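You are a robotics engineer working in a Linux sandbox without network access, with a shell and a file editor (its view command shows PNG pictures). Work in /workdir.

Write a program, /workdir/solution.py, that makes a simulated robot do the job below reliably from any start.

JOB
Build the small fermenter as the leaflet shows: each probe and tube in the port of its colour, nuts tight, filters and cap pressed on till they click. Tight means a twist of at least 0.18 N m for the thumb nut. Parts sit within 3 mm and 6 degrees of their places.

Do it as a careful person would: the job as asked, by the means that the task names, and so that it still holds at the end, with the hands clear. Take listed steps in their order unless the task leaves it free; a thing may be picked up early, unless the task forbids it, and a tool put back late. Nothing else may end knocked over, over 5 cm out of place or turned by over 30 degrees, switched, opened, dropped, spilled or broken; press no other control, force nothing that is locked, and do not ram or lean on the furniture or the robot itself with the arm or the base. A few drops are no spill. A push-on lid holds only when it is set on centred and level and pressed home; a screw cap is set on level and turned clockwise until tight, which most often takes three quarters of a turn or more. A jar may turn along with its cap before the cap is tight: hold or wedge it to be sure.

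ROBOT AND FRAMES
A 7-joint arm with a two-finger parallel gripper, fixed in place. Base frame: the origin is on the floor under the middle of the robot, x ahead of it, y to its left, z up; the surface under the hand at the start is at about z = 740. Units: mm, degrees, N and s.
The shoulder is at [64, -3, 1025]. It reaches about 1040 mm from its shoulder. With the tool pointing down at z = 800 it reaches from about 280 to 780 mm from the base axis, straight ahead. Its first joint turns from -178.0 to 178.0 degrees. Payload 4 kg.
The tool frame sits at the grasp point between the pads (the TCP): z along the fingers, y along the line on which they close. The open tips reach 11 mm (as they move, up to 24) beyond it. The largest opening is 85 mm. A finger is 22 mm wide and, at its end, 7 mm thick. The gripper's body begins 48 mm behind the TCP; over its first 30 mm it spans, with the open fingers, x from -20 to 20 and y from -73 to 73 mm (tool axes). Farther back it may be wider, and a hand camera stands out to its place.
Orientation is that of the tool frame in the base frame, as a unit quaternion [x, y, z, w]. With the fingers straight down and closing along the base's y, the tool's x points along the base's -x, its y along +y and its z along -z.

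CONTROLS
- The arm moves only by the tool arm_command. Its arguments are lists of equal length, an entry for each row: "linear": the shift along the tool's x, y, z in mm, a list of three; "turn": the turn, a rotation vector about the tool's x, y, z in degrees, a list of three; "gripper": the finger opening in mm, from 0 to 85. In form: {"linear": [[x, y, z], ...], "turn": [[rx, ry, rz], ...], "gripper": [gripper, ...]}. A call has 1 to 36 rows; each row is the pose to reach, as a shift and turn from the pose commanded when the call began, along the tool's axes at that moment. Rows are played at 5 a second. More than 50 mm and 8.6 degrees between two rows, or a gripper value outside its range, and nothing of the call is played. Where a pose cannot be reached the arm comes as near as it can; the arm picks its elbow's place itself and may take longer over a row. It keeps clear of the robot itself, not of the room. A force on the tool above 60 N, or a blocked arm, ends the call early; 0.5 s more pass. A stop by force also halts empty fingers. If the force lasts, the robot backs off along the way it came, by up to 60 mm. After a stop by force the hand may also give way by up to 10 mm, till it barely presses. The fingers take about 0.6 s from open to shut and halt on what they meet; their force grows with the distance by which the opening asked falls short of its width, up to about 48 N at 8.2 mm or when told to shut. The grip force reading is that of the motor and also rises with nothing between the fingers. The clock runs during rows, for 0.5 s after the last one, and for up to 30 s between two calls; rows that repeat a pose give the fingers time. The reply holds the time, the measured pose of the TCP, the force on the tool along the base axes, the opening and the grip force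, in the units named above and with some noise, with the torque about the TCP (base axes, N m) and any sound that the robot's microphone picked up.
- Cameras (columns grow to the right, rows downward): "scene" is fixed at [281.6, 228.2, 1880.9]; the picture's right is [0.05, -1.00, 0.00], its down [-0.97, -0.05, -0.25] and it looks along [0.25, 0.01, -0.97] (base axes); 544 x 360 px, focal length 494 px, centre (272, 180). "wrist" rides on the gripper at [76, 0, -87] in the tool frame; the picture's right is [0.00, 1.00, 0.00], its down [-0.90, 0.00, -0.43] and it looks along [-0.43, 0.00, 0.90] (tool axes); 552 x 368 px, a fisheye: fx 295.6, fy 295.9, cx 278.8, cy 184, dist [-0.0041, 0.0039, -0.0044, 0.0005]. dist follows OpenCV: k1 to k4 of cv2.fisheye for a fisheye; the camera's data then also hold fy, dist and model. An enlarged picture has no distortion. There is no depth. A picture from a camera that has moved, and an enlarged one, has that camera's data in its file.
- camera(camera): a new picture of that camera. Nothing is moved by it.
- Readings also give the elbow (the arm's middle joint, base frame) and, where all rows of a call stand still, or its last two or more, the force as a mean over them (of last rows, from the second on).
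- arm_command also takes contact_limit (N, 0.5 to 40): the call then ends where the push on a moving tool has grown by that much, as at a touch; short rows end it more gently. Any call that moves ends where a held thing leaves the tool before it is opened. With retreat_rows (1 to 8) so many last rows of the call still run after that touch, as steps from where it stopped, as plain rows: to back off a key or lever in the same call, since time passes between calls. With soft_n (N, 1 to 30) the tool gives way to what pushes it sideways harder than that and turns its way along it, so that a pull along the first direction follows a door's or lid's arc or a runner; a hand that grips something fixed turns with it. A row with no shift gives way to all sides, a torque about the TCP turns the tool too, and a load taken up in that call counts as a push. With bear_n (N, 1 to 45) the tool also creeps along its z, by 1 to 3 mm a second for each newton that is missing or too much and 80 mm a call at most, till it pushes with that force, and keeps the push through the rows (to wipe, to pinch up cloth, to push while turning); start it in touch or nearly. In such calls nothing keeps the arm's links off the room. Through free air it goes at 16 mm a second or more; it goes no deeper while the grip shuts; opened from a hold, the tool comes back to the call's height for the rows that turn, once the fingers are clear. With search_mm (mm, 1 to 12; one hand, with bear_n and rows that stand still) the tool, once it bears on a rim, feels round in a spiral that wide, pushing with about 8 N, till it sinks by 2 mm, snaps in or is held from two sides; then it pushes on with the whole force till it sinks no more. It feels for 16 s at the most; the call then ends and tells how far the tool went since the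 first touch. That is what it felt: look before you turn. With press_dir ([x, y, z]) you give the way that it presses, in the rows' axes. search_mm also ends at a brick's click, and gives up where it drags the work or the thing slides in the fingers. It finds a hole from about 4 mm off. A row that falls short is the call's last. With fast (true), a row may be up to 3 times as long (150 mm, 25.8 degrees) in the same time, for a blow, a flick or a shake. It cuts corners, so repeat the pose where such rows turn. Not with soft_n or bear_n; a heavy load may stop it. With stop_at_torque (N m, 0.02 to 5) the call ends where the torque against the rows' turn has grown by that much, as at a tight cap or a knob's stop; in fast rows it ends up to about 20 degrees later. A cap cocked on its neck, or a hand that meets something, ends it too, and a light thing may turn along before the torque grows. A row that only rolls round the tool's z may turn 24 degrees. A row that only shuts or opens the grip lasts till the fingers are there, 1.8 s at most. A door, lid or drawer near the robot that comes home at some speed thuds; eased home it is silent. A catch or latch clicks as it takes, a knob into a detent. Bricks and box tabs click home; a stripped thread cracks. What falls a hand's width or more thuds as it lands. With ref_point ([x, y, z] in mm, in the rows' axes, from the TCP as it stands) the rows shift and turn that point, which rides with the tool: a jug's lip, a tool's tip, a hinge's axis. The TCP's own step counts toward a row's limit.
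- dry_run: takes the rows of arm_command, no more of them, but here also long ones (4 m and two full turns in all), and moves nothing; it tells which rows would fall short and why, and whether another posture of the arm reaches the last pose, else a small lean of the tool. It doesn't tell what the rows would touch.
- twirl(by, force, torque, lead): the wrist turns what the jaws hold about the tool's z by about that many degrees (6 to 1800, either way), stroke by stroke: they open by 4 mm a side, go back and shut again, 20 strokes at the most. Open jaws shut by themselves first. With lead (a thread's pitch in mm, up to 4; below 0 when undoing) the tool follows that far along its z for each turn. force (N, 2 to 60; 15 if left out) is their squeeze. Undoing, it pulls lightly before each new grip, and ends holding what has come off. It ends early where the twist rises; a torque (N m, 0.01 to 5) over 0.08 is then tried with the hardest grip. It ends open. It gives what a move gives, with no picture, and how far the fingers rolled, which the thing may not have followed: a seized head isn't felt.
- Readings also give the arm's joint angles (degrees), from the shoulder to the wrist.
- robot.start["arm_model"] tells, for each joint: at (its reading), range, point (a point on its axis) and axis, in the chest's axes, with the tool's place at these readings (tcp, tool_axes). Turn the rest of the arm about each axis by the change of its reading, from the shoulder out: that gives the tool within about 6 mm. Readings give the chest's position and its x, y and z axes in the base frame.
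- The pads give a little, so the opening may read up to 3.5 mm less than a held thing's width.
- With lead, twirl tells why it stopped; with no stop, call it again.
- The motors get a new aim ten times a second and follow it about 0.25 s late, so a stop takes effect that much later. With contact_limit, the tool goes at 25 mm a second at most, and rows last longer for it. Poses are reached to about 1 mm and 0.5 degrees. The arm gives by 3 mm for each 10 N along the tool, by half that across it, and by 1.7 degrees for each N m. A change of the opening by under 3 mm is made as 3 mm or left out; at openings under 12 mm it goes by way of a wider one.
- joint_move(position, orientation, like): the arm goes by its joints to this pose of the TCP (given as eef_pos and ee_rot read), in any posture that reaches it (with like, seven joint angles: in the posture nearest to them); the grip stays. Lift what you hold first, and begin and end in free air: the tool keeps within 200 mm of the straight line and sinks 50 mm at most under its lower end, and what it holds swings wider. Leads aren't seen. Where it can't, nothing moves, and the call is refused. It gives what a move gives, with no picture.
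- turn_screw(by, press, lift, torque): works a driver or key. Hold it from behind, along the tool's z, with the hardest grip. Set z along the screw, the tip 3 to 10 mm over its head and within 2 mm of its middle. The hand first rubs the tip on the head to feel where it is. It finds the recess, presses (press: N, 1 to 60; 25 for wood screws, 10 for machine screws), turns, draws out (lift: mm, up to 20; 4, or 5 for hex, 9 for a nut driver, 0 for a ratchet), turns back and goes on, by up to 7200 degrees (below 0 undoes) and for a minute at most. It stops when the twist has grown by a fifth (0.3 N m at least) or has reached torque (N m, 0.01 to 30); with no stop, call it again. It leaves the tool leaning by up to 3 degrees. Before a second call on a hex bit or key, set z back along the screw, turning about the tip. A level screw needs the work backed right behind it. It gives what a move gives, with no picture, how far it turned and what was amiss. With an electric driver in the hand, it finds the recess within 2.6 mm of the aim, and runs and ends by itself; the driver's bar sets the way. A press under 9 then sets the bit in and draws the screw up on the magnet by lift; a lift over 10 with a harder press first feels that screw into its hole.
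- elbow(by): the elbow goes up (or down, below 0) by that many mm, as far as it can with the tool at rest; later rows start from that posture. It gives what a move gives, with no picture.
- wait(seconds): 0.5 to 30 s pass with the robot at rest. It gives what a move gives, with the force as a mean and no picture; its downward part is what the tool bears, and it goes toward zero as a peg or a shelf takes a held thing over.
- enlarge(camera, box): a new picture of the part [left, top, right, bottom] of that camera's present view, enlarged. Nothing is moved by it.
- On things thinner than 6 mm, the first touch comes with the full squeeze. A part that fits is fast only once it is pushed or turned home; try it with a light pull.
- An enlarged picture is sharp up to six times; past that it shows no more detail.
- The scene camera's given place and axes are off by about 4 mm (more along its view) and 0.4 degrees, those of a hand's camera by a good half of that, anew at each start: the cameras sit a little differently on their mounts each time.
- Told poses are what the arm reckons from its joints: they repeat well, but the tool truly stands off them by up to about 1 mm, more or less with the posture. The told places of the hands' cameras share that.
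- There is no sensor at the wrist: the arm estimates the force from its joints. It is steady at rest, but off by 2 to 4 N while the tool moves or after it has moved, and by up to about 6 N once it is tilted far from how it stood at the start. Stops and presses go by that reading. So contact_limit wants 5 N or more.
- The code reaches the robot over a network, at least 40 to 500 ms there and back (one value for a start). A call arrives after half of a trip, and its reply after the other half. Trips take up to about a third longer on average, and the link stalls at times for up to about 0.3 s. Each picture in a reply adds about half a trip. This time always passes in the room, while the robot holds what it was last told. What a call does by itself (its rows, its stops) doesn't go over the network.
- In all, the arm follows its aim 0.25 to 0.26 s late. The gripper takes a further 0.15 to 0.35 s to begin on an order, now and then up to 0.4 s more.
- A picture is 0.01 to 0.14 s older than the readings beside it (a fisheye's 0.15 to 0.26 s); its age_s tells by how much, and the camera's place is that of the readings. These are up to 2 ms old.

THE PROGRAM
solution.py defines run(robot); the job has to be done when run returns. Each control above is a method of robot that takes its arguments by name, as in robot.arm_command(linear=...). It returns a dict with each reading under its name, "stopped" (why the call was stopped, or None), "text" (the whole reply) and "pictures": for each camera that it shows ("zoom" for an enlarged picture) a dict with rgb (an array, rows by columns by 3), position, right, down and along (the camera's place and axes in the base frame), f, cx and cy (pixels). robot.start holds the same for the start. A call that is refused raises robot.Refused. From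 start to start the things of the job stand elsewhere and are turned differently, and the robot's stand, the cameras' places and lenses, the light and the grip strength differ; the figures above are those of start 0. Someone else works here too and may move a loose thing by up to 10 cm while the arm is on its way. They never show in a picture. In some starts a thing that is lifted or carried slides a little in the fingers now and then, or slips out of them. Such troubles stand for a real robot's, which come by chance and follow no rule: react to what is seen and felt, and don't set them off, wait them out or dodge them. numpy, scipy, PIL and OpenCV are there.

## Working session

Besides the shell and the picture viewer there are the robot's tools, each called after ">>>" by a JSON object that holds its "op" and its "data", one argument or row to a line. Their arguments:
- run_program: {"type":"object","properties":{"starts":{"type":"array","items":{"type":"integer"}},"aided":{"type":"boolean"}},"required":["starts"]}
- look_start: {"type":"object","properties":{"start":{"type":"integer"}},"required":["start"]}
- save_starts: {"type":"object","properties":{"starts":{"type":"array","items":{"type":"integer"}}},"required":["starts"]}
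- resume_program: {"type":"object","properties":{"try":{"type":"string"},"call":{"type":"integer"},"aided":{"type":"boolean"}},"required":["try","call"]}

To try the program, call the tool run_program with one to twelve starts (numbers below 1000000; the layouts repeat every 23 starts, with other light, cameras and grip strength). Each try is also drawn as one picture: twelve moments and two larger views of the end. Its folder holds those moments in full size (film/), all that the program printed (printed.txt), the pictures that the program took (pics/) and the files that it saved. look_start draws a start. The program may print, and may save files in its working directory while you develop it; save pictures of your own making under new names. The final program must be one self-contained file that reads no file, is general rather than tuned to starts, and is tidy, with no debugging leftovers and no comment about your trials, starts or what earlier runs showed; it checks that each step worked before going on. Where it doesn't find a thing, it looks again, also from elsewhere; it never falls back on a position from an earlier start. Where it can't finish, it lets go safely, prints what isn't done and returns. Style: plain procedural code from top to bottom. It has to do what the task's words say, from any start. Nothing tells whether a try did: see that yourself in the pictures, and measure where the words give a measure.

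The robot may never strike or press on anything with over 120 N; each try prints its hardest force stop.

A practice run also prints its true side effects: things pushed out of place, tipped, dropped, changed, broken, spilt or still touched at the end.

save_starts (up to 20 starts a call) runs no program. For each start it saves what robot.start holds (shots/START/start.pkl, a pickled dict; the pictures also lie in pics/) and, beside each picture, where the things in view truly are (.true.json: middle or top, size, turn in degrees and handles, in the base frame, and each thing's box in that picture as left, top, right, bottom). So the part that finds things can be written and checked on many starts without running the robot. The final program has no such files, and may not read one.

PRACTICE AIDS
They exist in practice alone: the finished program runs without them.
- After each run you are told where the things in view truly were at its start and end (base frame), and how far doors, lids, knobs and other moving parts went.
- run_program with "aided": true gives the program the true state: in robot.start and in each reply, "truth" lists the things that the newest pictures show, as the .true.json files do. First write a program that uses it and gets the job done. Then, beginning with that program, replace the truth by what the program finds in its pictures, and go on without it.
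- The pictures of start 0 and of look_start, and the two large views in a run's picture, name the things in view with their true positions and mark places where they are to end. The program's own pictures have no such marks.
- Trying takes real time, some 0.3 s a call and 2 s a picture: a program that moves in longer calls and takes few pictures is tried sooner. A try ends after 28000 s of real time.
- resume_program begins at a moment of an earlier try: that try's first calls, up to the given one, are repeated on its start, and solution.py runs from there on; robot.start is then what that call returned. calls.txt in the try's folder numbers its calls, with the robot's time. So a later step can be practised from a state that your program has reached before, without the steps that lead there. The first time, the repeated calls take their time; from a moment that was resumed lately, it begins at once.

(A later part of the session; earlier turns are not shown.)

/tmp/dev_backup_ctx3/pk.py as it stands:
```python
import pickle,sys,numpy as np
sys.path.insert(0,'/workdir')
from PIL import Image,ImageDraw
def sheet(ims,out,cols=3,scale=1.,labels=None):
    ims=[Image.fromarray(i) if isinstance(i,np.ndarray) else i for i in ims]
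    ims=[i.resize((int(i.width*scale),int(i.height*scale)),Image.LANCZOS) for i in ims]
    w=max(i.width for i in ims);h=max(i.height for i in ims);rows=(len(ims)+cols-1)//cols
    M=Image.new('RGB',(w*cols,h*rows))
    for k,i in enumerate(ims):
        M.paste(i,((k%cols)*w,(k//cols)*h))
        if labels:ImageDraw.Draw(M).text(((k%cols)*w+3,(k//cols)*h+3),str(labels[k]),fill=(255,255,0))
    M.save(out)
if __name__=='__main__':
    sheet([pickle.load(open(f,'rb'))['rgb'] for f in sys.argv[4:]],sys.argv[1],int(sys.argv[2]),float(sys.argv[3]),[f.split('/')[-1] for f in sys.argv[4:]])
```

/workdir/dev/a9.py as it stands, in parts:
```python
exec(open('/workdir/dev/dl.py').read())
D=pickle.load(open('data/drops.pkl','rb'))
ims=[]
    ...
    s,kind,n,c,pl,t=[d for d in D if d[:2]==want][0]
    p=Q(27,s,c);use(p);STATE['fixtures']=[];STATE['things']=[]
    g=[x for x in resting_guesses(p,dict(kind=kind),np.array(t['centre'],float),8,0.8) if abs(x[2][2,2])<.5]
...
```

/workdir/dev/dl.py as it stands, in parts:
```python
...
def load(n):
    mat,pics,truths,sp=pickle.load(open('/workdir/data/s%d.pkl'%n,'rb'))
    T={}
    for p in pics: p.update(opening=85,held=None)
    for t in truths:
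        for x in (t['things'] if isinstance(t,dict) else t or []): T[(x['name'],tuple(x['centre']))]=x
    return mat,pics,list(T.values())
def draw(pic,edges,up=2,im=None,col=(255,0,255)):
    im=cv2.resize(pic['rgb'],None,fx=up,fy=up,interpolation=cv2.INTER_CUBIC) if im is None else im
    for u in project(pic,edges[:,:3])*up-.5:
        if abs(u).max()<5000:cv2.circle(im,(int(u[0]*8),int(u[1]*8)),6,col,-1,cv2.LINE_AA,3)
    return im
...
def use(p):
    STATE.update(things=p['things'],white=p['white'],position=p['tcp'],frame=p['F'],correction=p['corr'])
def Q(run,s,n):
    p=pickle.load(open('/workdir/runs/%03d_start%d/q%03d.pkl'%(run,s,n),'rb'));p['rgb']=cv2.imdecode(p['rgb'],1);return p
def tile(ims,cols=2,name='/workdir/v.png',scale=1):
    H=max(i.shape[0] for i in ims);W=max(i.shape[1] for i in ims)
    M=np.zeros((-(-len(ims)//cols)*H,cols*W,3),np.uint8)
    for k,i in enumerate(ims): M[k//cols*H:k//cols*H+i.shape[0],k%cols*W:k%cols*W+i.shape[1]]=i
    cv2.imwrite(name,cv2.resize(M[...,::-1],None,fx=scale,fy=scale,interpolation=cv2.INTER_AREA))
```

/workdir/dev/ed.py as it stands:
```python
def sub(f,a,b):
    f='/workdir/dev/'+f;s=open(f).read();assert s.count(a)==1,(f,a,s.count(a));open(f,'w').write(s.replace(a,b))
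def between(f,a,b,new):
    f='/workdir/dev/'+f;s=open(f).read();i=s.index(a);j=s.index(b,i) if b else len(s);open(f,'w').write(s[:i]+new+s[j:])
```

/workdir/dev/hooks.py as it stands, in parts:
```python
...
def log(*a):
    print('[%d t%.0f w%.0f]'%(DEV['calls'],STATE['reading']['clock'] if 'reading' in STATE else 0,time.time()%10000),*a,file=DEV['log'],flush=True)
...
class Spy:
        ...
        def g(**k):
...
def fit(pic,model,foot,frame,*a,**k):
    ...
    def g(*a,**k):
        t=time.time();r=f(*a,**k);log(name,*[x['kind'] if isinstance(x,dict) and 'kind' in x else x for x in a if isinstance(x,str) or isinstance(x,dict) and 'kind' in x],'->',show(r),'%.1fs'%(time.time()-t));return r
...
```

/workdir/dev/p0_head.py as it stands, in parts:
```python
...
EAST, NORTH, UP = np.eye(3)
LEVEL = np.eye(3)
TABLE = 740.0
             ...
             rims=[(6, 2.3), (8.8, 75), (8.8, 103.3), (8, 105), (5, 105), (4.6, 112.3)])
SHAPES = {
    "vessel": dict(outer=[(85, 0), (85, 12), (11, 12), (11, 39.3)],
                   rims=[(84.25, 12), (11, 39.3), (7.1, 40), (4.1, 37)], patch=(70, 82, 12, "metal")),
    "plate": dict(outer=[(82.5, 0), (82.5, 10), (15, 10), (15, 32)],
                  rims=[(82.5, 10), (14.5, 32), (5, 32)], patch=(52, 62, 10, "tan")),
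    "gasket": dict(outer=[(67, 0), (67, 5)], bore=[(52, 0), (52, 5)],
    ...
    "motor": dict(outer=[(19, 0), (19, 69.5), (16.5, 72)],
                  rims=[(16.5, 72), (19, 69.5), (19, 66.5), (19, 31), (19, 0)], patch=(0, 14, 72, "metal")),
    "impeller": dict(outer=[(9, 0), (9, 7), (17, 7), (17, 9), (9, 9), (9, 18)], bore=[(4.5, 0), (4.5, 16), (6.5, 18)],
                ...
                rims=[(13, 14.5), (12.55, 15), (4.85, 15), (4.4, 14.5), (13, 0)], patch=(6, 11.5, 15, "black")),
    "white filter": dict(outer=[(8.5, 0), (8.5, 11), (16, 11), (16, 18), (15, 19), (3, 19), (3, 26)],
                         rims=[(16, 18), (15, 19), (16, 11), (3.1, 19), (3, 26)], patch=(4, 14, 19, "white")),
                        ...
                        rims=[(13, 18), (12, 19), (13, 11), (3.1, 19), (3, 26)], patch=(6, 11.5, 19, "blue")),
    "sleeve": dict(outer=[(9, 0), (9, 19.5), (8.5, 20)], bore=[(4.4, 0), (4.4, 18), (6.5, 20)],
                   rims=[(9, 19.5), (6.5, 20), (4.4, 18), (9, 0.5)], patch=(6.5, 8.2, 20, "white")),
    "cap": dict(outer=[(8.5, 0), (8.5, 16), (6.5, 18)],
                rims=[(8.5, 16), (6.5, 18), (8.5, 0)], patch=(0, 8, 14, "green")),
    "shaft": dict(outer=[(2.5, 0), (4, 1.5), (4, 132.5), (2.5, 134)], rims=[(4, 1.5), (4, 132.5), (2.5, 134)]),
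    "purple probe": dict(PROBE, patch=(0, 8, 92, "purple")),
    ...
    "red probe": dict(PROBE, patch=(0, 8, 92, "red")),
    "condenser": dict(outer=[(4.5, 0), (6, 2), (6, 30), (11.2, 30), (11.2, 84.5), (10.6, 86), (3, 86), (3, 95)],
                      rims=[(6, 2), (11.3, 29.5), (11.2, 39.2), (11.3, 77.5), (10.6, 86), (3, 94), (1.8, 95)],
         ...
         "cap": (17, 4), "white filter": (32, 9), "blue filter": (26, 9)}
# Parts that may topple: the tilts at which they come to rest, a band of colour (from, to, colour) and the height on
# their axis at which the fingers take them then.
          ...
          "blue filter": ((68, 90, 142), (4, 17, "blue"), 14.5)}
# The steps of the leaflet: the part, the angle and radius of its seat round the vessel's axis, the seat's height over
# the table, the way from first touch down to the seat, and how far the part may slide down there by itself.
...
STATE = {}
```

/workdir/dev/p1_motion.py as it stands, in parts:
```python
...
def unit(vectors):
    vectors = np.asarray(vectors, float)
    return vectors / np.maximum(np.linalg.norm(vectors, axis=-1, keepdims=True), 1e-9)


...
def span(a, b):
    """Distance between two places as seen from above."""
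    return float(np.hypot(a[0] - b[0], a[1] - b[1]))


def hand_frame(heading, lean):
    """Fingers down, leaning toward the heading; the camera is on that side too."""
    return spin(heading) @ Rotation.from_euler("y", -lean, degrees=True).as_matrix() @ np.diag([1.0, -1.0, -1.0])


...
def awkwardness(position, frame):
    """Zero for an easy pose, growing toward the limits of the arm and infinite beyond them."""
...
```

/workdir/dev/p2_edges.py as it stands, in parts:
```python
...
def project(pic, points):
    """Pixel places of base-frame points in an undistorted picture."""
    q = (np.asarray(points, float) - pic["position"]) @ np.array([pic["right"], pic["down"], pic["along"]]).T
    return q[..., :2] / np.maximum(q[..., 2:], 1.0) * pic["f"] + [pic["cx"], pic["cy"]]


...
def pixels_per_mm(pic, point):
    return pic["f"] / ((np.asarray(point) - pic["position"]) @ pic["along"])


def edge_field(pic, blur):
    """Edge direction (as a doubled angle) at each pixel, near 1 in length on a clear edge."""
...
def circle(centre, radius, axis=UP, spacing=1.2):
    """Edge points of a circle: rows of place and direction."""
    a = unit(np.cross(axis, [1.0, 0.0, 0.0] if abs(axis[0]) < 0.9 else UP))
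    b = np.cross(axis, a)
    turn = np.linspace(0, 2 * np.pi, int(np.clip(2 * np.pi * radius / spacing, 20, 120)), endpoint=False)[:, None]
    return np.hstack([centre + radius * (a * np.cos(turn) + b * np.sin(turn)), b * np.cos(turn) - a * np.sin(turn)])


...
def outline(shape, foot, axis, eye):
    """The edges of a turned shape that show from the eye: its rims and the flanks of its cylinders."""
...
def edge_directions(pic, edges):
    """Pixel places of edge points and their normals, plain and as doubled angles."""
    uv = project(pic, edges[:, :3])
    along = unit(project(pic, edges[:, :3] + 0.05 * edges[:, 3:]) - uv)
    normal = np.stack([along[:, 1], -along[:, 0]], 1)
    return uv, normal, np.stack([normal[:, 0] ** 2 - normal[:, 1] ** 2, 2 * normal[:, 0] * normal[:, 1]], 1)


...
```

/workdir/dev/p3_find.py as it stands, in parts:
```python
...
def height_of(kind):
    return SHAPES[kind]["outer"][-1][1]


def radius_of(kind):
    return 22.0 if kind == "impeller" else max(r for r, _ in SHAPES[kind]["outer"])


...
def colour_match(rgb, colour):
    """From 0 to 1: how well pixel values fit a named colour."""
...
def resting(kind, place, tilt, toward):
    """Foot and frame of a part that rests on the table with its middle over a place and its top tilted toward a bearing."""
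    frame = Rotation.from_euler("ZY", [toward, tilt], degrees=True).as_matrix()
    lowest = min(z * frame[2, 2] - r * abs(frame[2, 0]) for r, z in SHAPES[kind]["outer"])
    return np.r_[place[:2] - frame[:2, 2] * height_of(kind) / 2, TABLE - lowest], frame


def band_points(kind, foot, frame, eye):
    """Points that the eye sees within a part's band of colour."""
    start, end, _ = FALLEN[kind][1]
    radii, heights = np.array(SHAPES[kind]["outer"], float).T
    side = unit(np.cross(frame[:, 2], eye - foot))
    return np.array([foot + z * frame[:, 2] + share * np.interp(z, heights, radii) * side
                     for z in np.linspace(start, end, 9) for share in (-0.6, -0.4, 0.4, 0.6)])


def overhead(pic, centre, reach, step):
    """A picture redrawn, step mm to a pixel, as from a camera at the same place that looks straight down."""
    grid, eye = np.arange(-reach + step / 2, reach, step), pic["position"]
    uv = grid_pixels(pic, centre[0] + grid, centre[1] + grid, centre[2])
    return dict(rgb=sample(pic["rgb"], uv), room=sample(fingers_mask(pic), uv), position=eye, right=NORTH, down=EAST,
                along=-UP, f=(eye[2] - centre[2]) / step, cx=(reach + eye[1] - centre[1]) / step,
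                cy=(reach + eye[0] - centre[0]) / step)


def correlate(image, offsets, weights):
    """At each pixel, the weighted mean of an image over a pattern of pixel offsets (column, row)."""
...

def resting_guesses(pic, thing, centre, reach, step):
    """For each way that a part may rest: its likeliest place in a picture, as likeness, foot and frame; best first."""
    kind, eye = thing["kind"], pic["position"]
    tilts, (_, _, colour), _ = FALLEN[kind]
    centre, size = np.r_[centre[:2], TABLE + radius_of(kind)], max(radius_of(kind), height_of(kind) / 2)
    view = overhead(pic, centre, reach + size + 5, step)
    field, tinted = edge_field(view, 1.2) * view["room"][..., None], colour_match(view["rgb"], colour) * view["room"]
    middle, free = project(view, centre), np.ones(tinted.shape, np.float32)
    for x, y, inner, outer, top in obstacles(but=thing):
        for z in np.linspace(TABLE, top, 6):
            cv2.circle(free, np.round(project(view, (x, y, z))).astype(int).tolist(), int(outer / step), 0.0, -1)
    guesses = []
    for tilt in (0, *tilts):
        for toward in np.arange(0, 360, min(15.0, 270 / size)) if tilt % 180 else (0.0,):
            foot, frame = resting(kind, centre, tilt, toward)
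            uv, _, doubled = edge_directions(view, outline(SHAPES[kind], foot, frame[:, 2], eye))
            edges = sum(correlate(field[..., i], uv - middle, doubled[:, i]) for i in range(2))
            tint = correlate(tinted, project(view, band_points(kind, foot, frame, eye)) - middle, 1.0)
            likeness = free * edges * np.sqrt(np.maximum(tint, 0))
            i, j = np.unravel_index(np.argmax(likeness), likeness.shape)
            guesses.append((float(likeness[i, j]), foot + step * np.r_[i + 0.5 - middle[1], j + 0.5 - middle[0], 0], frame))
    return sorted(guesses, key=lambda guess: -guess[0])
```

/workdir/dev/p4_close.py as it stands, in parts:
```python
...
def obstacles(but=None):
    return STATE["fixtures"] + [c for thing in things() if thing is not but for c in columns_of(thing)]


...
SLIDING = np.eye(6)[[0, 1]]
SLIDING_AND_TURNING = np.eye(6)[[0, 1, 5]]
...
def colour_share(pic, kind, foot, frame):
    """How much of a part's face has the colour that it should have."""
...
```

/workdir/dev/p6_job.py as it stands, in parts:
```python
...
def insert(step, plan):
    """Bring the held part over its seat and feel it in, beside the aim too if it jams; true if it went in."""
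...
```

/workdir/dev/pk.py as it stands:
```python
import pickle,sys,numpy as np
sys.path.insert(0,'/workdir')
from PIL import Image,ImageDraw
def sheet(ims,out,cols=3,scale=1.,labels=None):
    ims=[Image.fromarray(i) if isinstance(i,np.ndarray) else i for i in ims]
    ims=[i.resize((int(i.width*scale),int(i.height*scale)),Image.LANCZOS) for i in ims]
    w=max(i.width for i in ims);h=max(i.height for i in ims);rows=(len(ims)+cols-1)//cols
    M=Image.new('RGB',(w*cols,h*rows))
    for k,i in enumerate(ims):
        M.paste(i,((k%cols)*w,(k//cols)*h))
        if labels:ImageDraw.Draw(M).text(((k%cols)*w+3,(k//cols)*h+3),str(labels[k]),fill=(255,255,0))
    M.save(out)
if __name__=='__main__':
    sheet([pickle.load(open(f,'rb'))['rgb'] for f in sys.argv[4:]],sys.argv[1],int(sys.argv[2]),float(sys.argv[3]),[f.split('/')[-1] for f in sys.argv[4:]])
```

View /workdir/v.png

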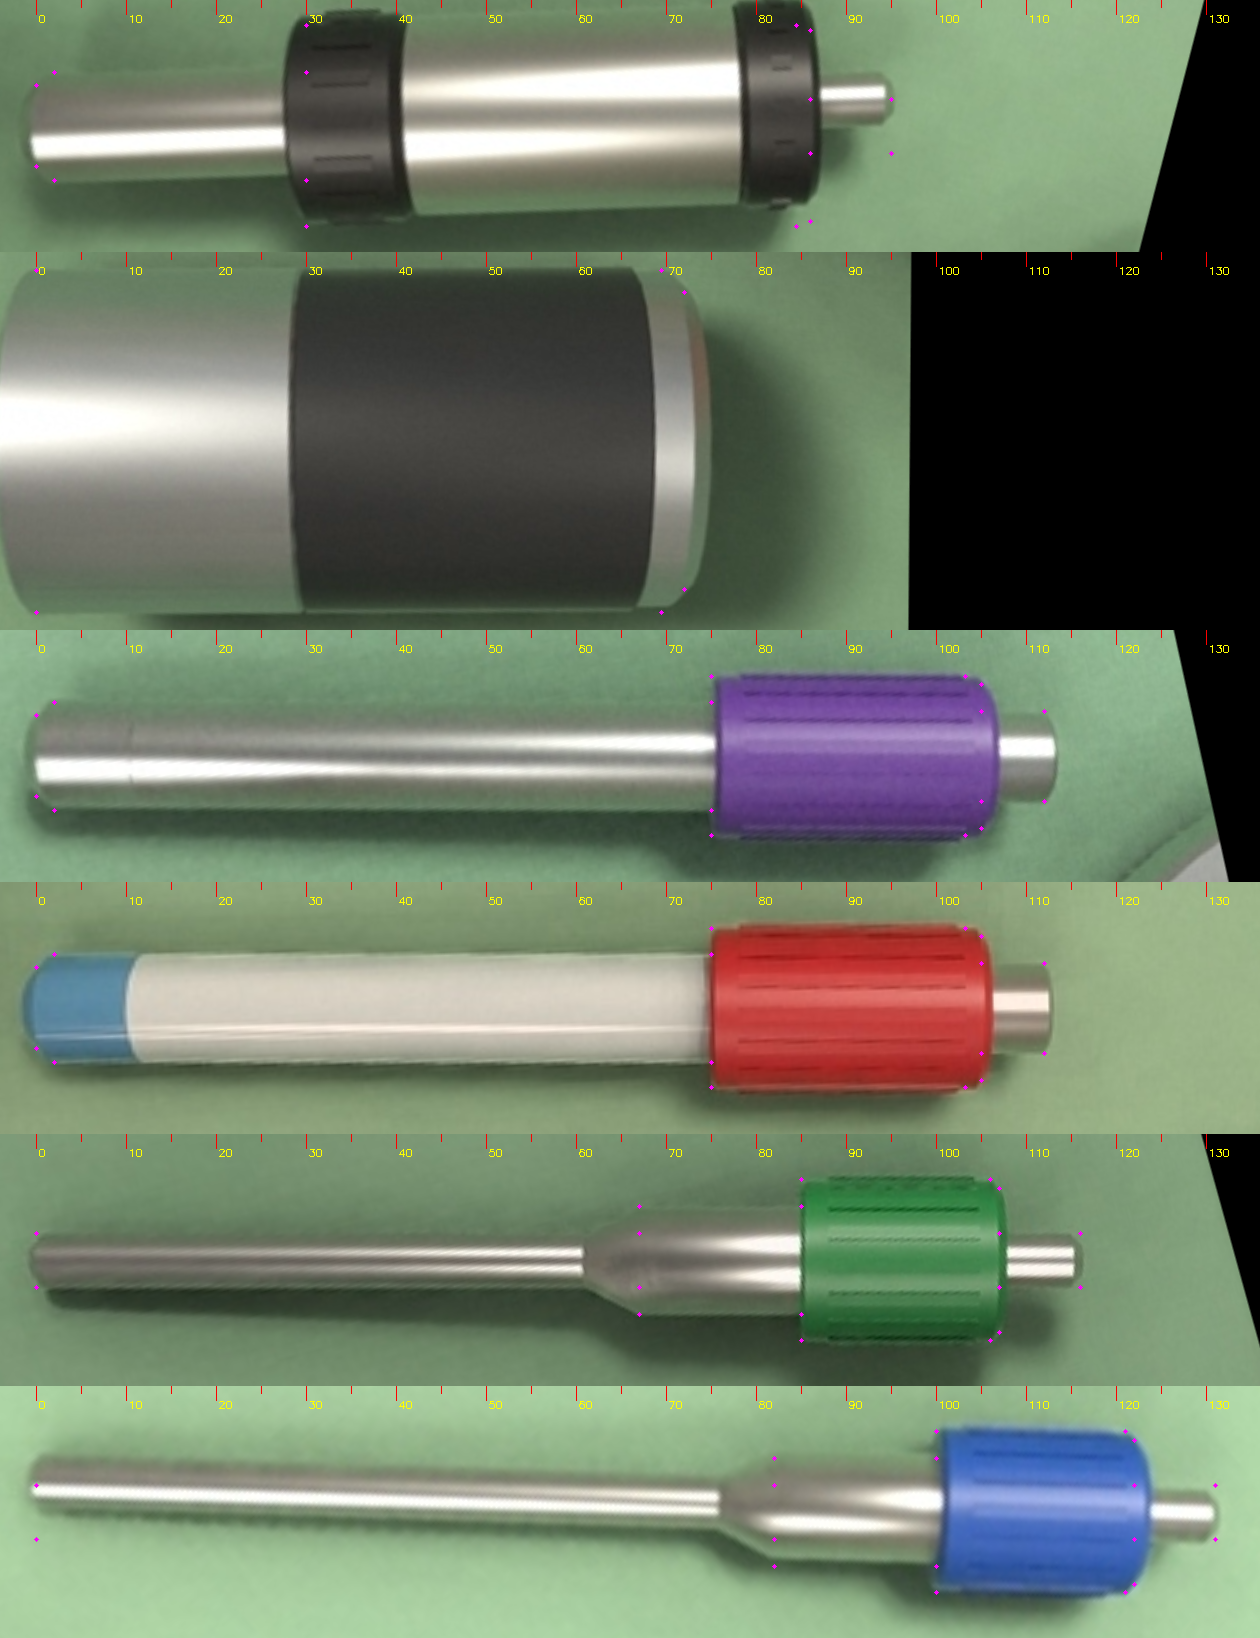

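View /workdir/v2.png

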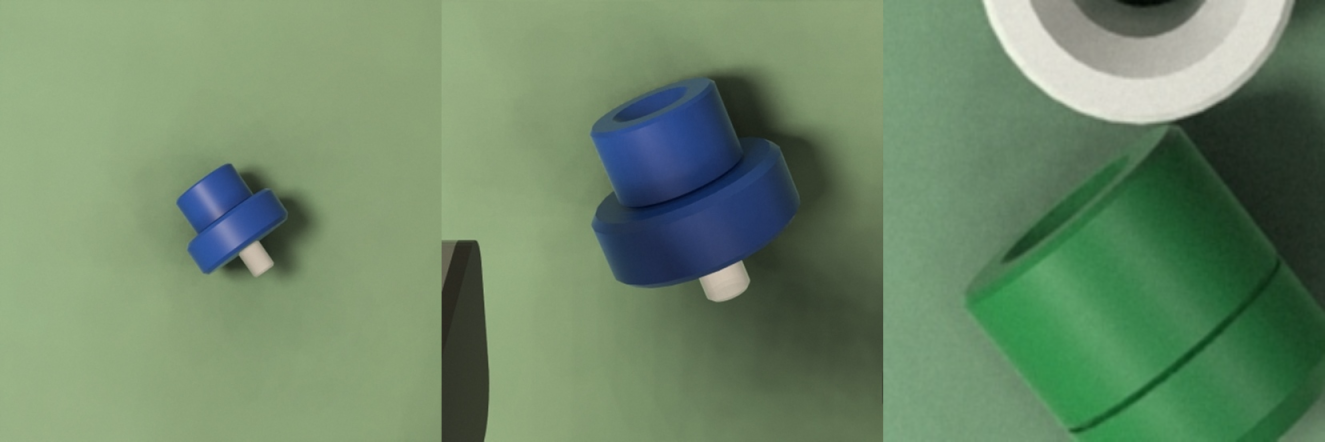

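```bash
cd /workdir; python - <<'E'
import sys;sys.path.insert(0,'dev')
from ed import *
between('p0_head.py','    "white filter": dict(outer','    "sleeve": dict(','''    "white filter": dict(outer=[(8.5, 0), (8.5, 10), (15, 10), (16, 11), (16, 18), (15, 19), (3, 19), (3, 26.5)],
                         rims=[(16, 18), (15, 19), (16, 11), (3.1, 19), (3, 26), (8.5, 10), *SOCKET],
                         bore=SOCKET_BORE, patch=(4, 14, 19, "white")),
    "blue filter": dict(outer=[(8.5, 0), (8.5, 10), (12, 10), (13, 11), (13, 18), (12, 19), (3, 19), (3, 26.5)],
                        rims=[(13, 18), (12, 19), (13, 11), (3.1, 19), (3, 26), (8.5, 10), *SOCKET],
                        bore=SOCKET_BORE, patch=(6, 11.5, 19, "blue")),
''')
between('p0_head.py','    "cap": dict(outer','    "shaft": dict(','''    "cap": dict(outer=[(8.5, 0), (8.5, 16), (6.5, 18)], bore=SOCKET_BORE,
                rims=[(8.5, 16), (6.5, 18), (8.5, 10.5), *SOCKET], patch=(0, 8, 14, "green")),
''')
sub('p0_head.py','SHAPES = {\n','SOCKET, SOCKET_BORE = [(8.4, 0.2), (5.1, 0), (3.1, 2)], [(5.1, 0), (3.1, 2), (3.1, 9), (-1, 9)]\nSHAPES = {\n')
sub('p0_head.py','(19, 66.5), (19, 31), (19, 0)]','(19, 66.5), (19, 30), (19, 0)]')
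between('p0_head.py','    "condenser": dict(outer','}\nLOOSE','''    "condenser": dict(outer=[(4.5, 0), (6, 2), (6, 30), (11.5, 30), (11.5, 40), (11, 40), (11, 78), (11.5, 78),
                             (11.5, 85), (10.6, 86), (3, 86), (3, 95)],
                      rims=[(6, 2), (11.5, 30), (11.5, 40), (11.5, 78), (10.6, 86), (3, 94), (1.8, 95)],
                      patch=(0, 10, 84, "black")),
    "harvest tube": dict(outer=[(3, 0), (3, 61), (6, 67), (6, 85), (8.9, 85), (8.9, 106), (8, 107), (3, 107), (3, 116)],
                         rims=[(3, 1), (3, 61), (8.9, 85), (8.9, 106), (8, 107), (3, 114.7), (1.8, 116)],
                         patch=(0, 8, 97, "green")),
    "sparger": dict(outer=[(3, 0), (3, 76), (6, 82), (6, 100), (8.9, 100), (8.9, 121), (8, 122), (3, 122), (3, 131)],
                    rims=[(3, 1), (3, 76), (8.9, 100), (8.9, 121), (8, 122), (3, 129.7), (1.8, 131)],
                    patch=(0, 8, 112, "blue")),
''')
between('p0_head.py','# Parts that may topple','# The steps of the leaflet:','''# Parts that may topple: the tilts at which they come to rest, their colour and the heights between which it shows,
# and the height on their axis at which the fingers then take them.
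FALLEN = {"shaft": ((90,), "metal", [(0, 134)], 116), "sleeve": ((90,), "white", [(0, 20)], 14),
          "nut": ((90,), "black", [(0, 15)], 11), "purple probe": ((88,), "purple", [(75, 105)], 90),
          "yellow probe": ((88,), "yellow", [(75, 105)], 90), "red probe": ((88,), "red", [(75, 105)], 90),
          "condenser": ((90,), "black", [(30, 40), (78, 86)], 72), "harvest tube": ((86,), "green", [(85, 107)], 96),
          "sparger": ((87,), "blue", [(100, 122)], 111), "motor": ((90,), "black", [(30, 66)], 50),
          "cap": ((90, 180), "green", [(0, 18)], 13), "white filter": ((56, 90, 150), "white", [(0, 26)], 14.5),
          "blue filter": ((68, 90, 142), "blue", [(0, 19)], 14.5)}
''')
between('p3_find.py','def band_points','def overhead','''def colour_marks(kind, foot, frame, eye):
    """Points at which the eye should see a toppled part's colour, points beside those, and points along its axis."""
    radii, heights = np.array(SHAPES[kind]["outer"], float).T
    side, zs = unit(np.cross(frame[:, 2], eye - foot)), np.linspace(1.5, heights[-1] - 1.5, 40)
    axis, widths = foot + zs[:, None] * frame[:, 2], np.interp(zs, heights, radii)[:, None]
    depth = np.max([np.minimum(zs - start, end - zs) for start, end in FALLEN[kind][2]], axis=0)
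    within = [(axis + share * widths * side)[depth > 1] for share in (-0.6, -0.3, 0.3, 0.6)]
    beside = [(axis + sign * (radii.max() + 3) * side)[depth > 1] for sign in (-1, 1)]
    return np.vstack(within), np.vstack(beside + [axis[depth < -8]]), axis


''')
between('p3_find.py','def resting_guesses',None,'''def toppled_guesses(pic, thing, centre, reach, step):
    """For each way that a part may lie: its likeliest place in a picture, as likeness, foot and frame; best first."""
    kind, eye = thing["kind"], pic["position"]
    centre, size = np.r_[centre[:2], TABLE + radius_of(kind)], max(radius_of(kind), height_of(kind) / 2)
    view = overhead(pic, centre, reach + size + 5, step)
    field, middle = edge_field(view, 1.2) * view["room"][..., None], project(view, centre)
    layers = (colour_match(view["rgb"], FALLEN[kind][1]) * view["room"], 1 - colour_match(view["rgb"], "mat"))
    free = np.zeros(layers[0].shape, np.float32)
    cv2.circle(free, middle.astype(int).tolist(), int(reach / step), 1.0, -1)
    free[:max(0, int(project(view, (STATE["mat"][0], 0, centre[2]))[1]))] = 0.0
    for x, y, _, outer, top in obstacles(but=thing):
        for z in np.linspace(TABLE, top, 6):
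            cv2.circle(free, project(view, (x, y, z)).astype(int).tolist(), int(outer / step), 0.0, -1)
    guesses = []
    for tilt in FALLEN[kind][0]:
        for toward in np.arange(0, 360, min(15.0, 200 / size)) if tilt < 180 else (0.0,):
            foot, frame = resting(kind, centre, tilt, toward)
            uv, _, doubled = edge_directions(view, outline(SHAPES[kind], foot, frame[:, 2], eye))
            edges = sum(correlate(field[..., i], uv - middle, doubled[:, i]) for i in range(2))
            within, beside, solid = (correlate(layers[i], project(view, points) - middle, 1.0)
                                     for i, points in zip((0, 0, 1), colour_marks(kind, foot, frame, eye)))
            likeness = free * np.maximum(within - beside, 0) * solid * (0.2 + edges)
            i, j = np.unravel_index(np.argmax(likeness), likeness.shape)
            guesses.append((float(likeness[i, j]), foot + step * np.r_[i + 0.5 - middle[1], j + 0.5 - middle[0], 0], frame))
    return sorted(guesses, key=lambda guess: -guess[0])


''')
E
cat > dev/a8.py <<'E'
exec(open('/workdir/dev/dl.py').read())
D=pickle.load(open('data/drops.pkl','rb'))
kinds=sys.argv[1].split(',')
ims=[]
for s,kind,n,c,pl,t in sorted(D,key=lambda d:d[1]):
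    if kind not in FALLEN or kinds!=['all'] and kind not in kinds or s in(1,): continue
    if t and span(t['centre'],pl)>160: continue
    p=Q(27,s,n);use(p);STATE['fixtures']=[];STATE['mat']=pickle.load(open('runs/027_start%d/ck_begun.pkl'%s,'rb'))[1]['mat']
    th=dict(kind=kind);H=height_of(kind)/2
    t0=time.time();g=toppled_guesses(p,th,pl,170,1.6);sc,f,F=g[0]
    m=f+F[:,2]*H
    other=[x for x in g if span(x[1]+x[2][:,2]*H,m)>25]
    z=Q(27,s,n+1) if c and t and span(m,t['centre'])<15 else p
    g2=toppled_guesses(z,th,m,12,max(0.35,H/70));R=[]
    for tilt in FALLEN[kind][0]:
        for x in [x for x in g2 if abs(x[2][2,2]-np.cos(np.radians(tilt)))<.01][:3]:
            R.append((*fit(z,lambda f,r:outline(SHAPES[kind],f,r[:,2],z['position']),x[1],x[2],SLIDING_AND_TURNING,[5,5,5],0),x[0],tilt))
    R.sort(key=lambda r:-r[2]);f,F,s2,l2,tilt=R[0];m=f+F[:,2]*H
    alt=[r for r in R if r[1][:,2]@F[:,2]<.9]
    u=fit(z,lambda f,r:outline(SHAPES[kind],f,UP,z['position']),np.r_[m[:2],TABLE],LEVEL,SLIDING,[5,5],14)
    print(s,n,kind,'%.2f next %.2f'%(sc,other[0][0] if other else 0),'Z' if z is not p else 'w','tilt %d s %.2f l %.2f alt %.2f | up %.2f col %.2f'%(tilt,s2,l2,alt[0][2] if alt else 0,u[2],colour_share(z,kind,u[0],LEVEL)),t and (round(span(m,t['centre']),1),t['tilt']),'%.1fs'%(time.time()-t0))
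    im=draw(p,outline(SHAPES[kind],f,F[:,2],p['position'])[::2],3);u=(project(p,m)*3).astype(int);R=int(3*pixels_per_mm(p,m)*(height_of(kind)*.5+14))
    im=cv2.copyMakeBorder(im,R,R,R,R,0)[u[1]:u[1]+2*R,u[0]:u[0]+2*R]
    if im.size and not(t and t['tilt']==0):
        im=cv2.resize(im,(170,170),interpolation=cv2.INTER_AREA);cv2.putText(im,'%d %d %d'%(s,n,tilt),(3,14),0,.45,(255,255,0));ims.append(im)
tile(ims,8)
E
python dev/a8.py all
```

```text
0 194 blue filter 0.73 next 0.00 w tilt 142 s 0.42 l 0.61 alt 0.30 | up 0.80 col 1.00 None 2.0s
2 165 blue filter 0.74 next 0.00 w tilt 142 s 0.60 l 0.74 alt 0.34 | up 0.51 col 0.97 None 2.0s
4 191 blue filter 0.67 next 0.00 w tilt 142 s 0.37 l 0.57 alt 0.37 | up 0.81 col 1.00 None 2.0s
5 195 blue filter 0.74 next 0.00 w tilt 142 s 0.61 l 0.78 alt 0.24 | up 0.53 col 0.92 None 1.9s
7 177 blue filter 0.59 next 0.00 w tilt 68 s 0.54 l 0.65 alt 0.34 | up 0.39 col 0.82 None 1.9s
10 206 blue filter 0.73 next 0.00 w tilt 142 s 0.42 l 0.61 alt 0.31 | up 0.81 col 1.00 None 1.7s
0 210 cap 0.40 next 0.00 w tilt 180 s 0.36 l 0.43 alt 0.34 | up 0.41 col 0.92 None 0.5s
2 181 cap 0.41 next 0.00 w tilt 90 s 0.30 l 0.51 alt 0.30 | up 0.35 col 0.99 None 0.5s
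4 207 cap 0.38 next 0.00 w tilt 90 s 0.39 l 0.49 alt 0.34 | up 0.41 col 0.82 None 0.4s
5 211 cap 0.37 next 0.00 w tilt 90 s 0.42 l 0.38 alt 0.34 | up 0.41 col 0.95 None 0.5s
7 194 cap 0.24 next 0.00 w tilt 90 s 0.35 l 0.22 alt 0.29 | up 0.37 col 0.99 None 0.5s
10 222 cap 0.63 next 0.00 w tilt 180 s 0.50 l 0.58 alt 0.26 | up 0.64 col 1.00 None 0.4s
0 306 condenser 0.22 next 0.18 w tilt 90 s 0.16 l 0.20 alt 0.00 | up 0.35 col 0.30 (36.2, 0) 3.7s
2 262 condenser 0.45 next 0.17 Z tilt 90 s 0.38 l 0.50 alt 0.00 | up 0.15 col 0.33 (0.8, 90) 3.9s
3 258 condenser 0.37 next 0.16 Z tilt 90 s 0.39 l 0.36 alt 0.00 | up 0.19 col 0.37 (0.7, 90) 3.9s
4 303 condenser 0.39 next 0.13 Z tilt 90 s 0.40 l 0.35 alt 0.00 | up 0.19 col 0.30 (0.5, 90) 4.0s
5 297 condenser 0.39 next 0.10 Z tilt 90 s 0.38 l 0.29 alt 0.00 | up 0.20 col 0.34 (0.8, 90) 4.5s
7 265 condenser 0.44 next 0.13 Z tilt 90 s 0.37 l 0.31 alt 0.00 | up 0.15 col 0.23 (0.7, 90) 4.8s
3 300 harvest tube 0.50 next 0.17 Z tilt 86 s 0.51 l 0.55 alt 0.00 | up 0.17 col 0.10 (0.4, 86) 4.3s
4 345 harvest tube 0.50 next 0.09 Z tilt 86 s 0.49 l 0.65 alt 0.00 | up 0.23 col 0.81 (0.8, 86) 4.1s
5 339 harvest tube 0.45 next 0.12 Z tilt 86 s 0.47 l 0.55 alt 0.00 | up 0.17 col 0.04 (0.9, 86) 4.0s
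0 157 motor 0.57 next 0.26 Z tilt 90 s 0.47 l 0.64 alt 0.00 | up 0.15 col 0.88 (1.0, 90) 3.4s
2 128 motor 0.62 next 0.27 Z tilt 90 s 0.48 l 0.61 alt 0.00 | up 0.19 col 0.77 (0.4, 90) 3.3s
3 133 motor 0.62 next 0.26 Z tilt 90 s 0.44 l 0.61 alt 0.00 | up 0.16 col 0.76 (0.4, 90) 3.1s
5 157 motor 0.56 next 0.25 Z tilt 90 s 0.45 l 0.43 alt 0.00 | up 0.11 col 0.91 (0.5, 90) 2.9s
10 168 motor 0.63 next 0.26 Z tilt 90 s 0.47 l 0.55 alt 0.00 | up 0.15 col 0.62 (0.3, 90) 2.8s
2 202 nut 0.45 next 0.39 Z tilt 90 s 0.30 l 0.42 alt 0.29 | up 0.59 col 0.99 (7.2, 0) 0.7s
4 244 nut 0.06 next 0.00 w tilt 90 s 0.29 l 0.07 alt 0.00 | up 0.33 col 0.00 None 0.6s
5 243 nut 0.39 next 0.00 w tilt 90 s 0.34 l 0.45 alt 0.00 | up 0.67 col 0.99 None 0.6s
10 258 nut 0.45 next 0.00 w tilt 90 s 0.30 l 0.50 alt 0.00 | up 0.71 col 0.97 None 0.6s
4 324 purple probe 0.63 next 0.32 Z tilt 88 s 0.40 l 0.65 alt 0.00 | up 0.23 col 0.74 (1.0, 88) 4.0s
7 286 purple probe 0.06 next 0.04 w tilt 88 s 0.28 l 0.05 alt 0.00 | up 0.23 col 0.00 (36.2, 0) 3.9s
0 327 red probe 0.69 next 0.41 Z tilt 88 s 0.60 l 0.67 alt 0.00 | up 0.24 col 0.81 (1.0, 88) 4.1s
3 279 red probe 0.72 next 0.18 Z tilt 88 s 0.63 l 0.60 alt 0.00 | up 0.24 col 0.85 (0.2, 88) 4.0s
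0 285 shaft 0.48 next 0.08 Z tilt 90 s 0.73 l 0.45 alt 0.46 | up 0.25 col 1.00 (3.8, 90) 4.5s
2 241 shaft 0.62 next 0.28 Z tilt 90 s 0.61 l 0.54 alt 0.60 | up 0.40 col 1.00 (1.9, 90) 4.7s
3 237 shaft 0.50 next 0.06 Z tilt 90 s 0.61 l 0.56 alt 0.54 | up 0.33 col 1.00 (0.9, 90) 4.6s
4 282 shaft 0.54 next 0.06 Z tilt 90 s 0.64 l 0.53 alt 0.56 | up 0.41 col 1.00 (2.9, 90) 3.8s
5 276 shaft 0.52 next 0.11 Z tilt 90 s 0.61 l 0.47 alt 0.59 | up 0.42 col 1.00 (1.4, 90) 3.7s
7 244 shaft 0.65 next 0.10 Z tilt 90 s 0.64 l 0.55 alt 0.64 | up 0.34 col 1.00 (1.8, 90) 4.0s
0 226 sleeve 0.69 next 0.00 Z tilt 90 s 0.60 l 0.63 alt 0.43 | up 0.21 col 0.99 (0.5, 90) 0.6s
3 186 sleeve 0.38 next 0.00 Z tilt 90 s 0.30 l 0.38 alt 0.26 | up 0.81 col 1.00 (1.3, 0) 0.6s
4 223 sleeve 0.43 next 0.00 Z tilt 90 s 0.33 l 0.38 alt 0.32 | up 0.80 col 1.00 (0.7, 0) 0.6s
7 210 sleeve 0.73 next 0.00 Z tilt 90 s 0.56 l 0.72 alt 0.56 | up 0.24 col 0.58 (0.5, 90) 0.7s
10 238 sleeve 0.44 next 0.00 w tilt 90 s 0.39 l 0.45 alt 0.34 | up 0.64 col 1.00 (140.6, 0) 0.6s
0 348 sparger 0.60 next 0.21 Z tilt 87 s 0.50 l 0.65 alt 0.00 | up 0.24 col 0.00 (0.5, 87) 4.9s
2 303 sparger 0.64 next 0.17 Z tilt 87 s 0.59 l 0.38 alt 0.00 | up 0.17 col 0.00 (0.9, 87) 5.1s
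7 307 sparger 0.61 next 0.24 Z tilt 87 s 0.48 l 0.68 alt 0.00 | up 0.15 col 0.00 (0.8, 87) 5.0s
0 178 white filter 0.17 next 0.12 w tilt 56 s 0.09 l 0.12 alt 0.07 | up 0.08 col 0.00 None 3.1s
2 149 white filter 0.40 next 0.28 w tilt 56 s 0.59 l 0.41 alt 0.31 | up 0.51 col 0.19 None 3.0s
3 154 white filter 0.67 next 0.22 w tilt 150 s 0.41 l 0.58 alt 0.40 | up 0.68 col 1.00 None 3.4s
4 174 white filter 0.67 next 0.00 w tilt 150 s 0.41 l 0.57 alt 0.34 | up 0.73 col 1.00 None 3.4s
5 178 white filter 0.72 next 0.00 w tilt 56 s 0.61 l 0.62 alt 0.34 | up 0.38 col 0.67 None 3.5s
10 189 white filter 0.73 next 0.00 w tilt 56 s 0.59 l 0.77 alt 0.38 | up 0.46 col 0.73 None 3.4s
5 318 yellow probe 0.50 next 0.20 Z tilt 88 s 0.53 l 0.48 alt 0.00 | up 0.22 col 0.62 (0.8, 88) 4.6s
```

View /workdir/v.png

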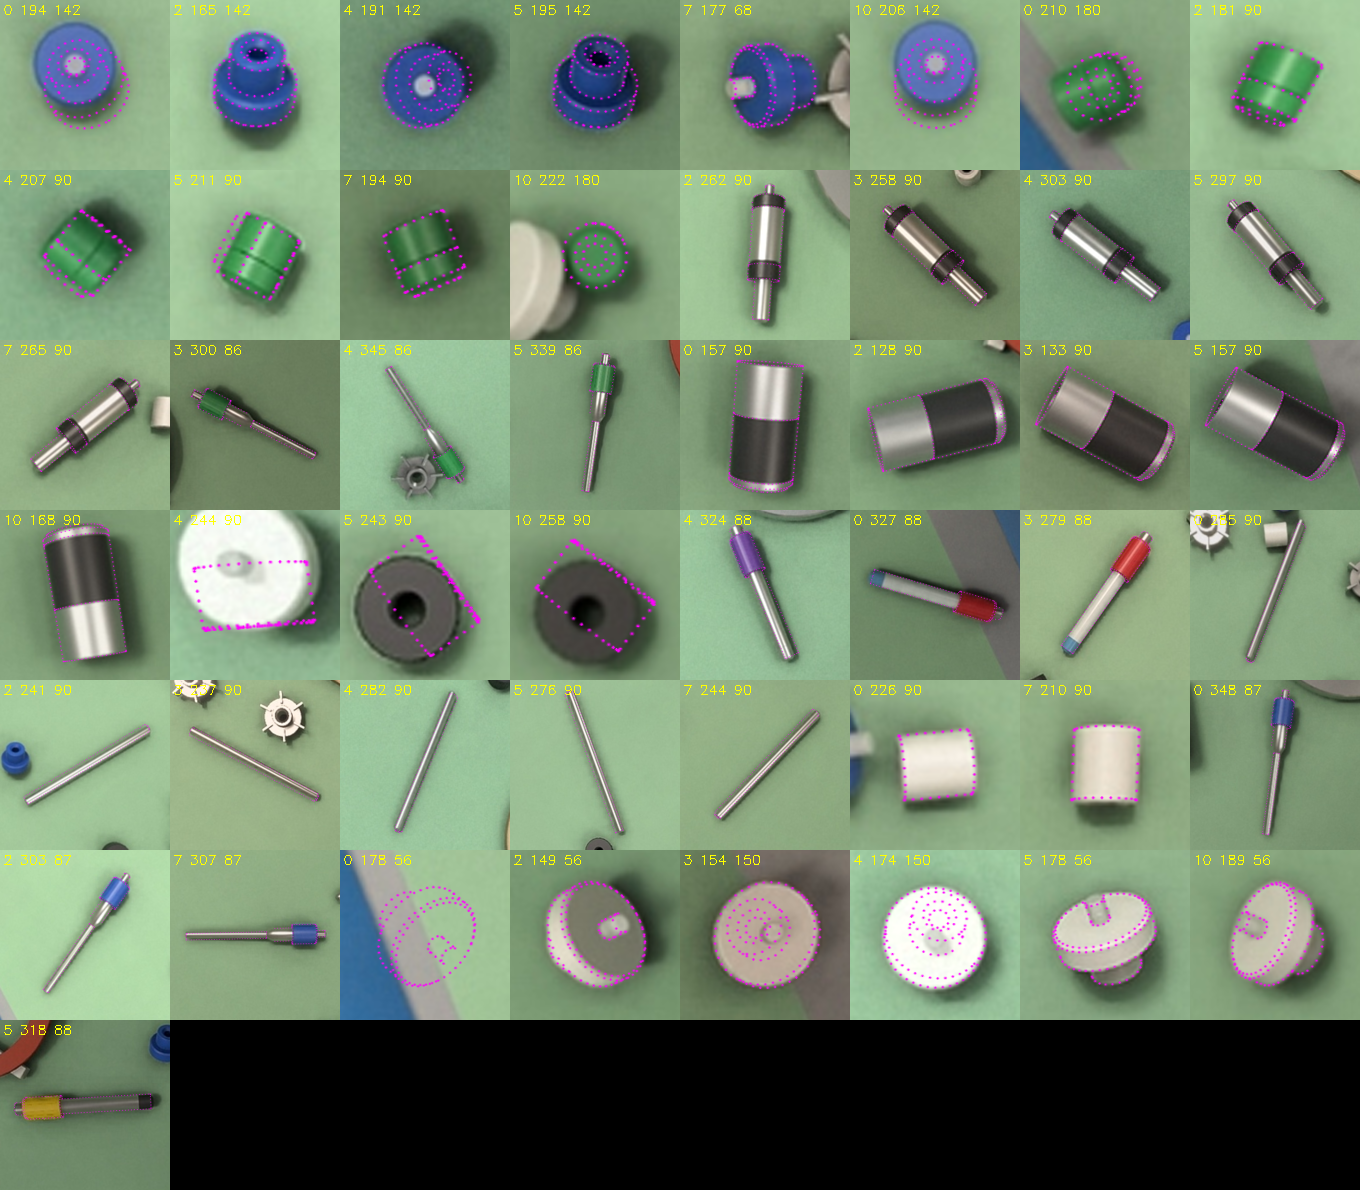

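```bash
cd /workdir; cat > dev/a10.py <<'E'
exec(open('/workdir/dev/dl.py').read())
import re
for side,lean in((180,55),(0,-35)):
    print('side',side,'lean',lean,'foot direction rel. outward:',list(range(0,181,15)))
    for R in (300,380,440,500,560,620,700,780,860):
        print(R,' '.join('%5.1f'%max(awkwardness(np.array([60+R,0,z]),hand_frame(d+180-side,lean)) for z in (765,800)) for d in range(0,181,15)))
S={}
for d in sorted(glob.glob('runs/02[46]_*')):
    L=open(d+'/log.txt').read().split('\n')
    for i,l in enumerate(L):
        m=re.search(r'\] take (.*) -> True',l)
        if m:
            j=i
            while ' fit ' not in L[j]: j-=1
            S.setdefault(m.group(1),[]).append(float(L[j].split()[-1]))
for k,v in S.items(): print(k,np.sort(v)[:3],np.median(v))
E
python dev/a10.py
```

```text
side 180 lean 55 foot direction rel. outward: [0, 15, 30, 45, 60, 75, 90, 105, 120, 135, 150, 165, 180]
300   inf   inf   inf   inf   inf   inf   inf   inf   inf   inf   inf   inf   inf
380   inf   inf   inf   inf   inf   inf   2.5   2.1   1.9   1.8   inf   inf   inf
440   inf   inf   inf   inf   inf   3.1   2.4   2.0   1.8   1.7   1.7   inf   inf
500   inf   inf   inf   inf   4.1   2.9   2.3   1.9   1.7   inf   inf   inf   inf
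560   inf   inf   inf   inf   3.8   2.7   2.1   1.8   inf   inf   inf   inf   inf
620   inf   inf   inf   5.2   3.4   2.5   2.0   inf   inf   inf   inf   inf   inf
700   inf   inf   inf   4.3   2.9   2.2   inf   inf   inf   inf   inf   inf   inf
780   inf   inf   inf   3.3   3.1   inf   inf   inf   inf   inf   inf   inf   inf
860   inf   inf   3.4   5.8   inf   inf   inf   inf   inf   inf   inf   inf   inf
side 0 lean -35 foot direction rel. outward: [0, 15, 30, 45, 60, 75, 90, 105, 120, 135, 150, 165, 180]
300   inf   inf   inf   inf   3.3   1.8   1.0   0.5   0.3   0.2   0.1   0.0   0.0
380   inf   inf   inf   inf   2.7   1.5   0.9   0.5   0.3   0.2   0.1   0.0   0.0
440   inf   inf   inf   inf   2.3   1.3   0.8   0.5   0.3   0.2   0.1   0.0   0.0
500   inf   inf   inf   3.3   1.9   1.2   0.7   0.5   0.3   0.2   0.1   0.0   0.0
560   inf   inf   inf   2.6   1.6   1.0   0.7   0.5   0.3   1.6   7.2   inf   inf
620   inf   inf   4.3   2.0   1.4   1.0   0.7   0.8   inf   inf   inf   inf   inf
700   inf   7.8   2.5   1.5   1.2   0.9   inf   inf   inf   inf   inf   inf   inf
780   inf   3.3   1.4   1.2   4.7   inf   inf   inf   inf   inf   inf   inf   inf
860   inf   2.0   6.0   inf   inf   inf   inf   inf   inf   inf   inf   inf   inf
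shaft [0.62 0.63 0.64] 0.67
impeller [0.38 0.39 0.39] 0.48
sleeve [0.42 0.43 0.45] 0.47
gasket [0.7  0.72 0.73] 0.785
plate [0.75 0.75 0.76] 0.78
nut [0.41 0.43 0.44] 0.55
purple probe [0.48 0.5  0.52] 0.56
yellow probe [0.56 0.57 0.57] 0.605
red probe [0.52 0.53 0.53] 0.565
condenser [0.54 0.58 0.59] 0.63
harvest tube [0.59 0.61 0.61] 0.63
sparger [0.57 0.57 0.57] 0.61
motor [0.51 0.53 0.53] 0.58
cap [0.66 0.67 0.67] 0.73
white filter [0.57 0.57 0.57] 0.64
blue filter [0.7  0.72 0.72] 0.76
```

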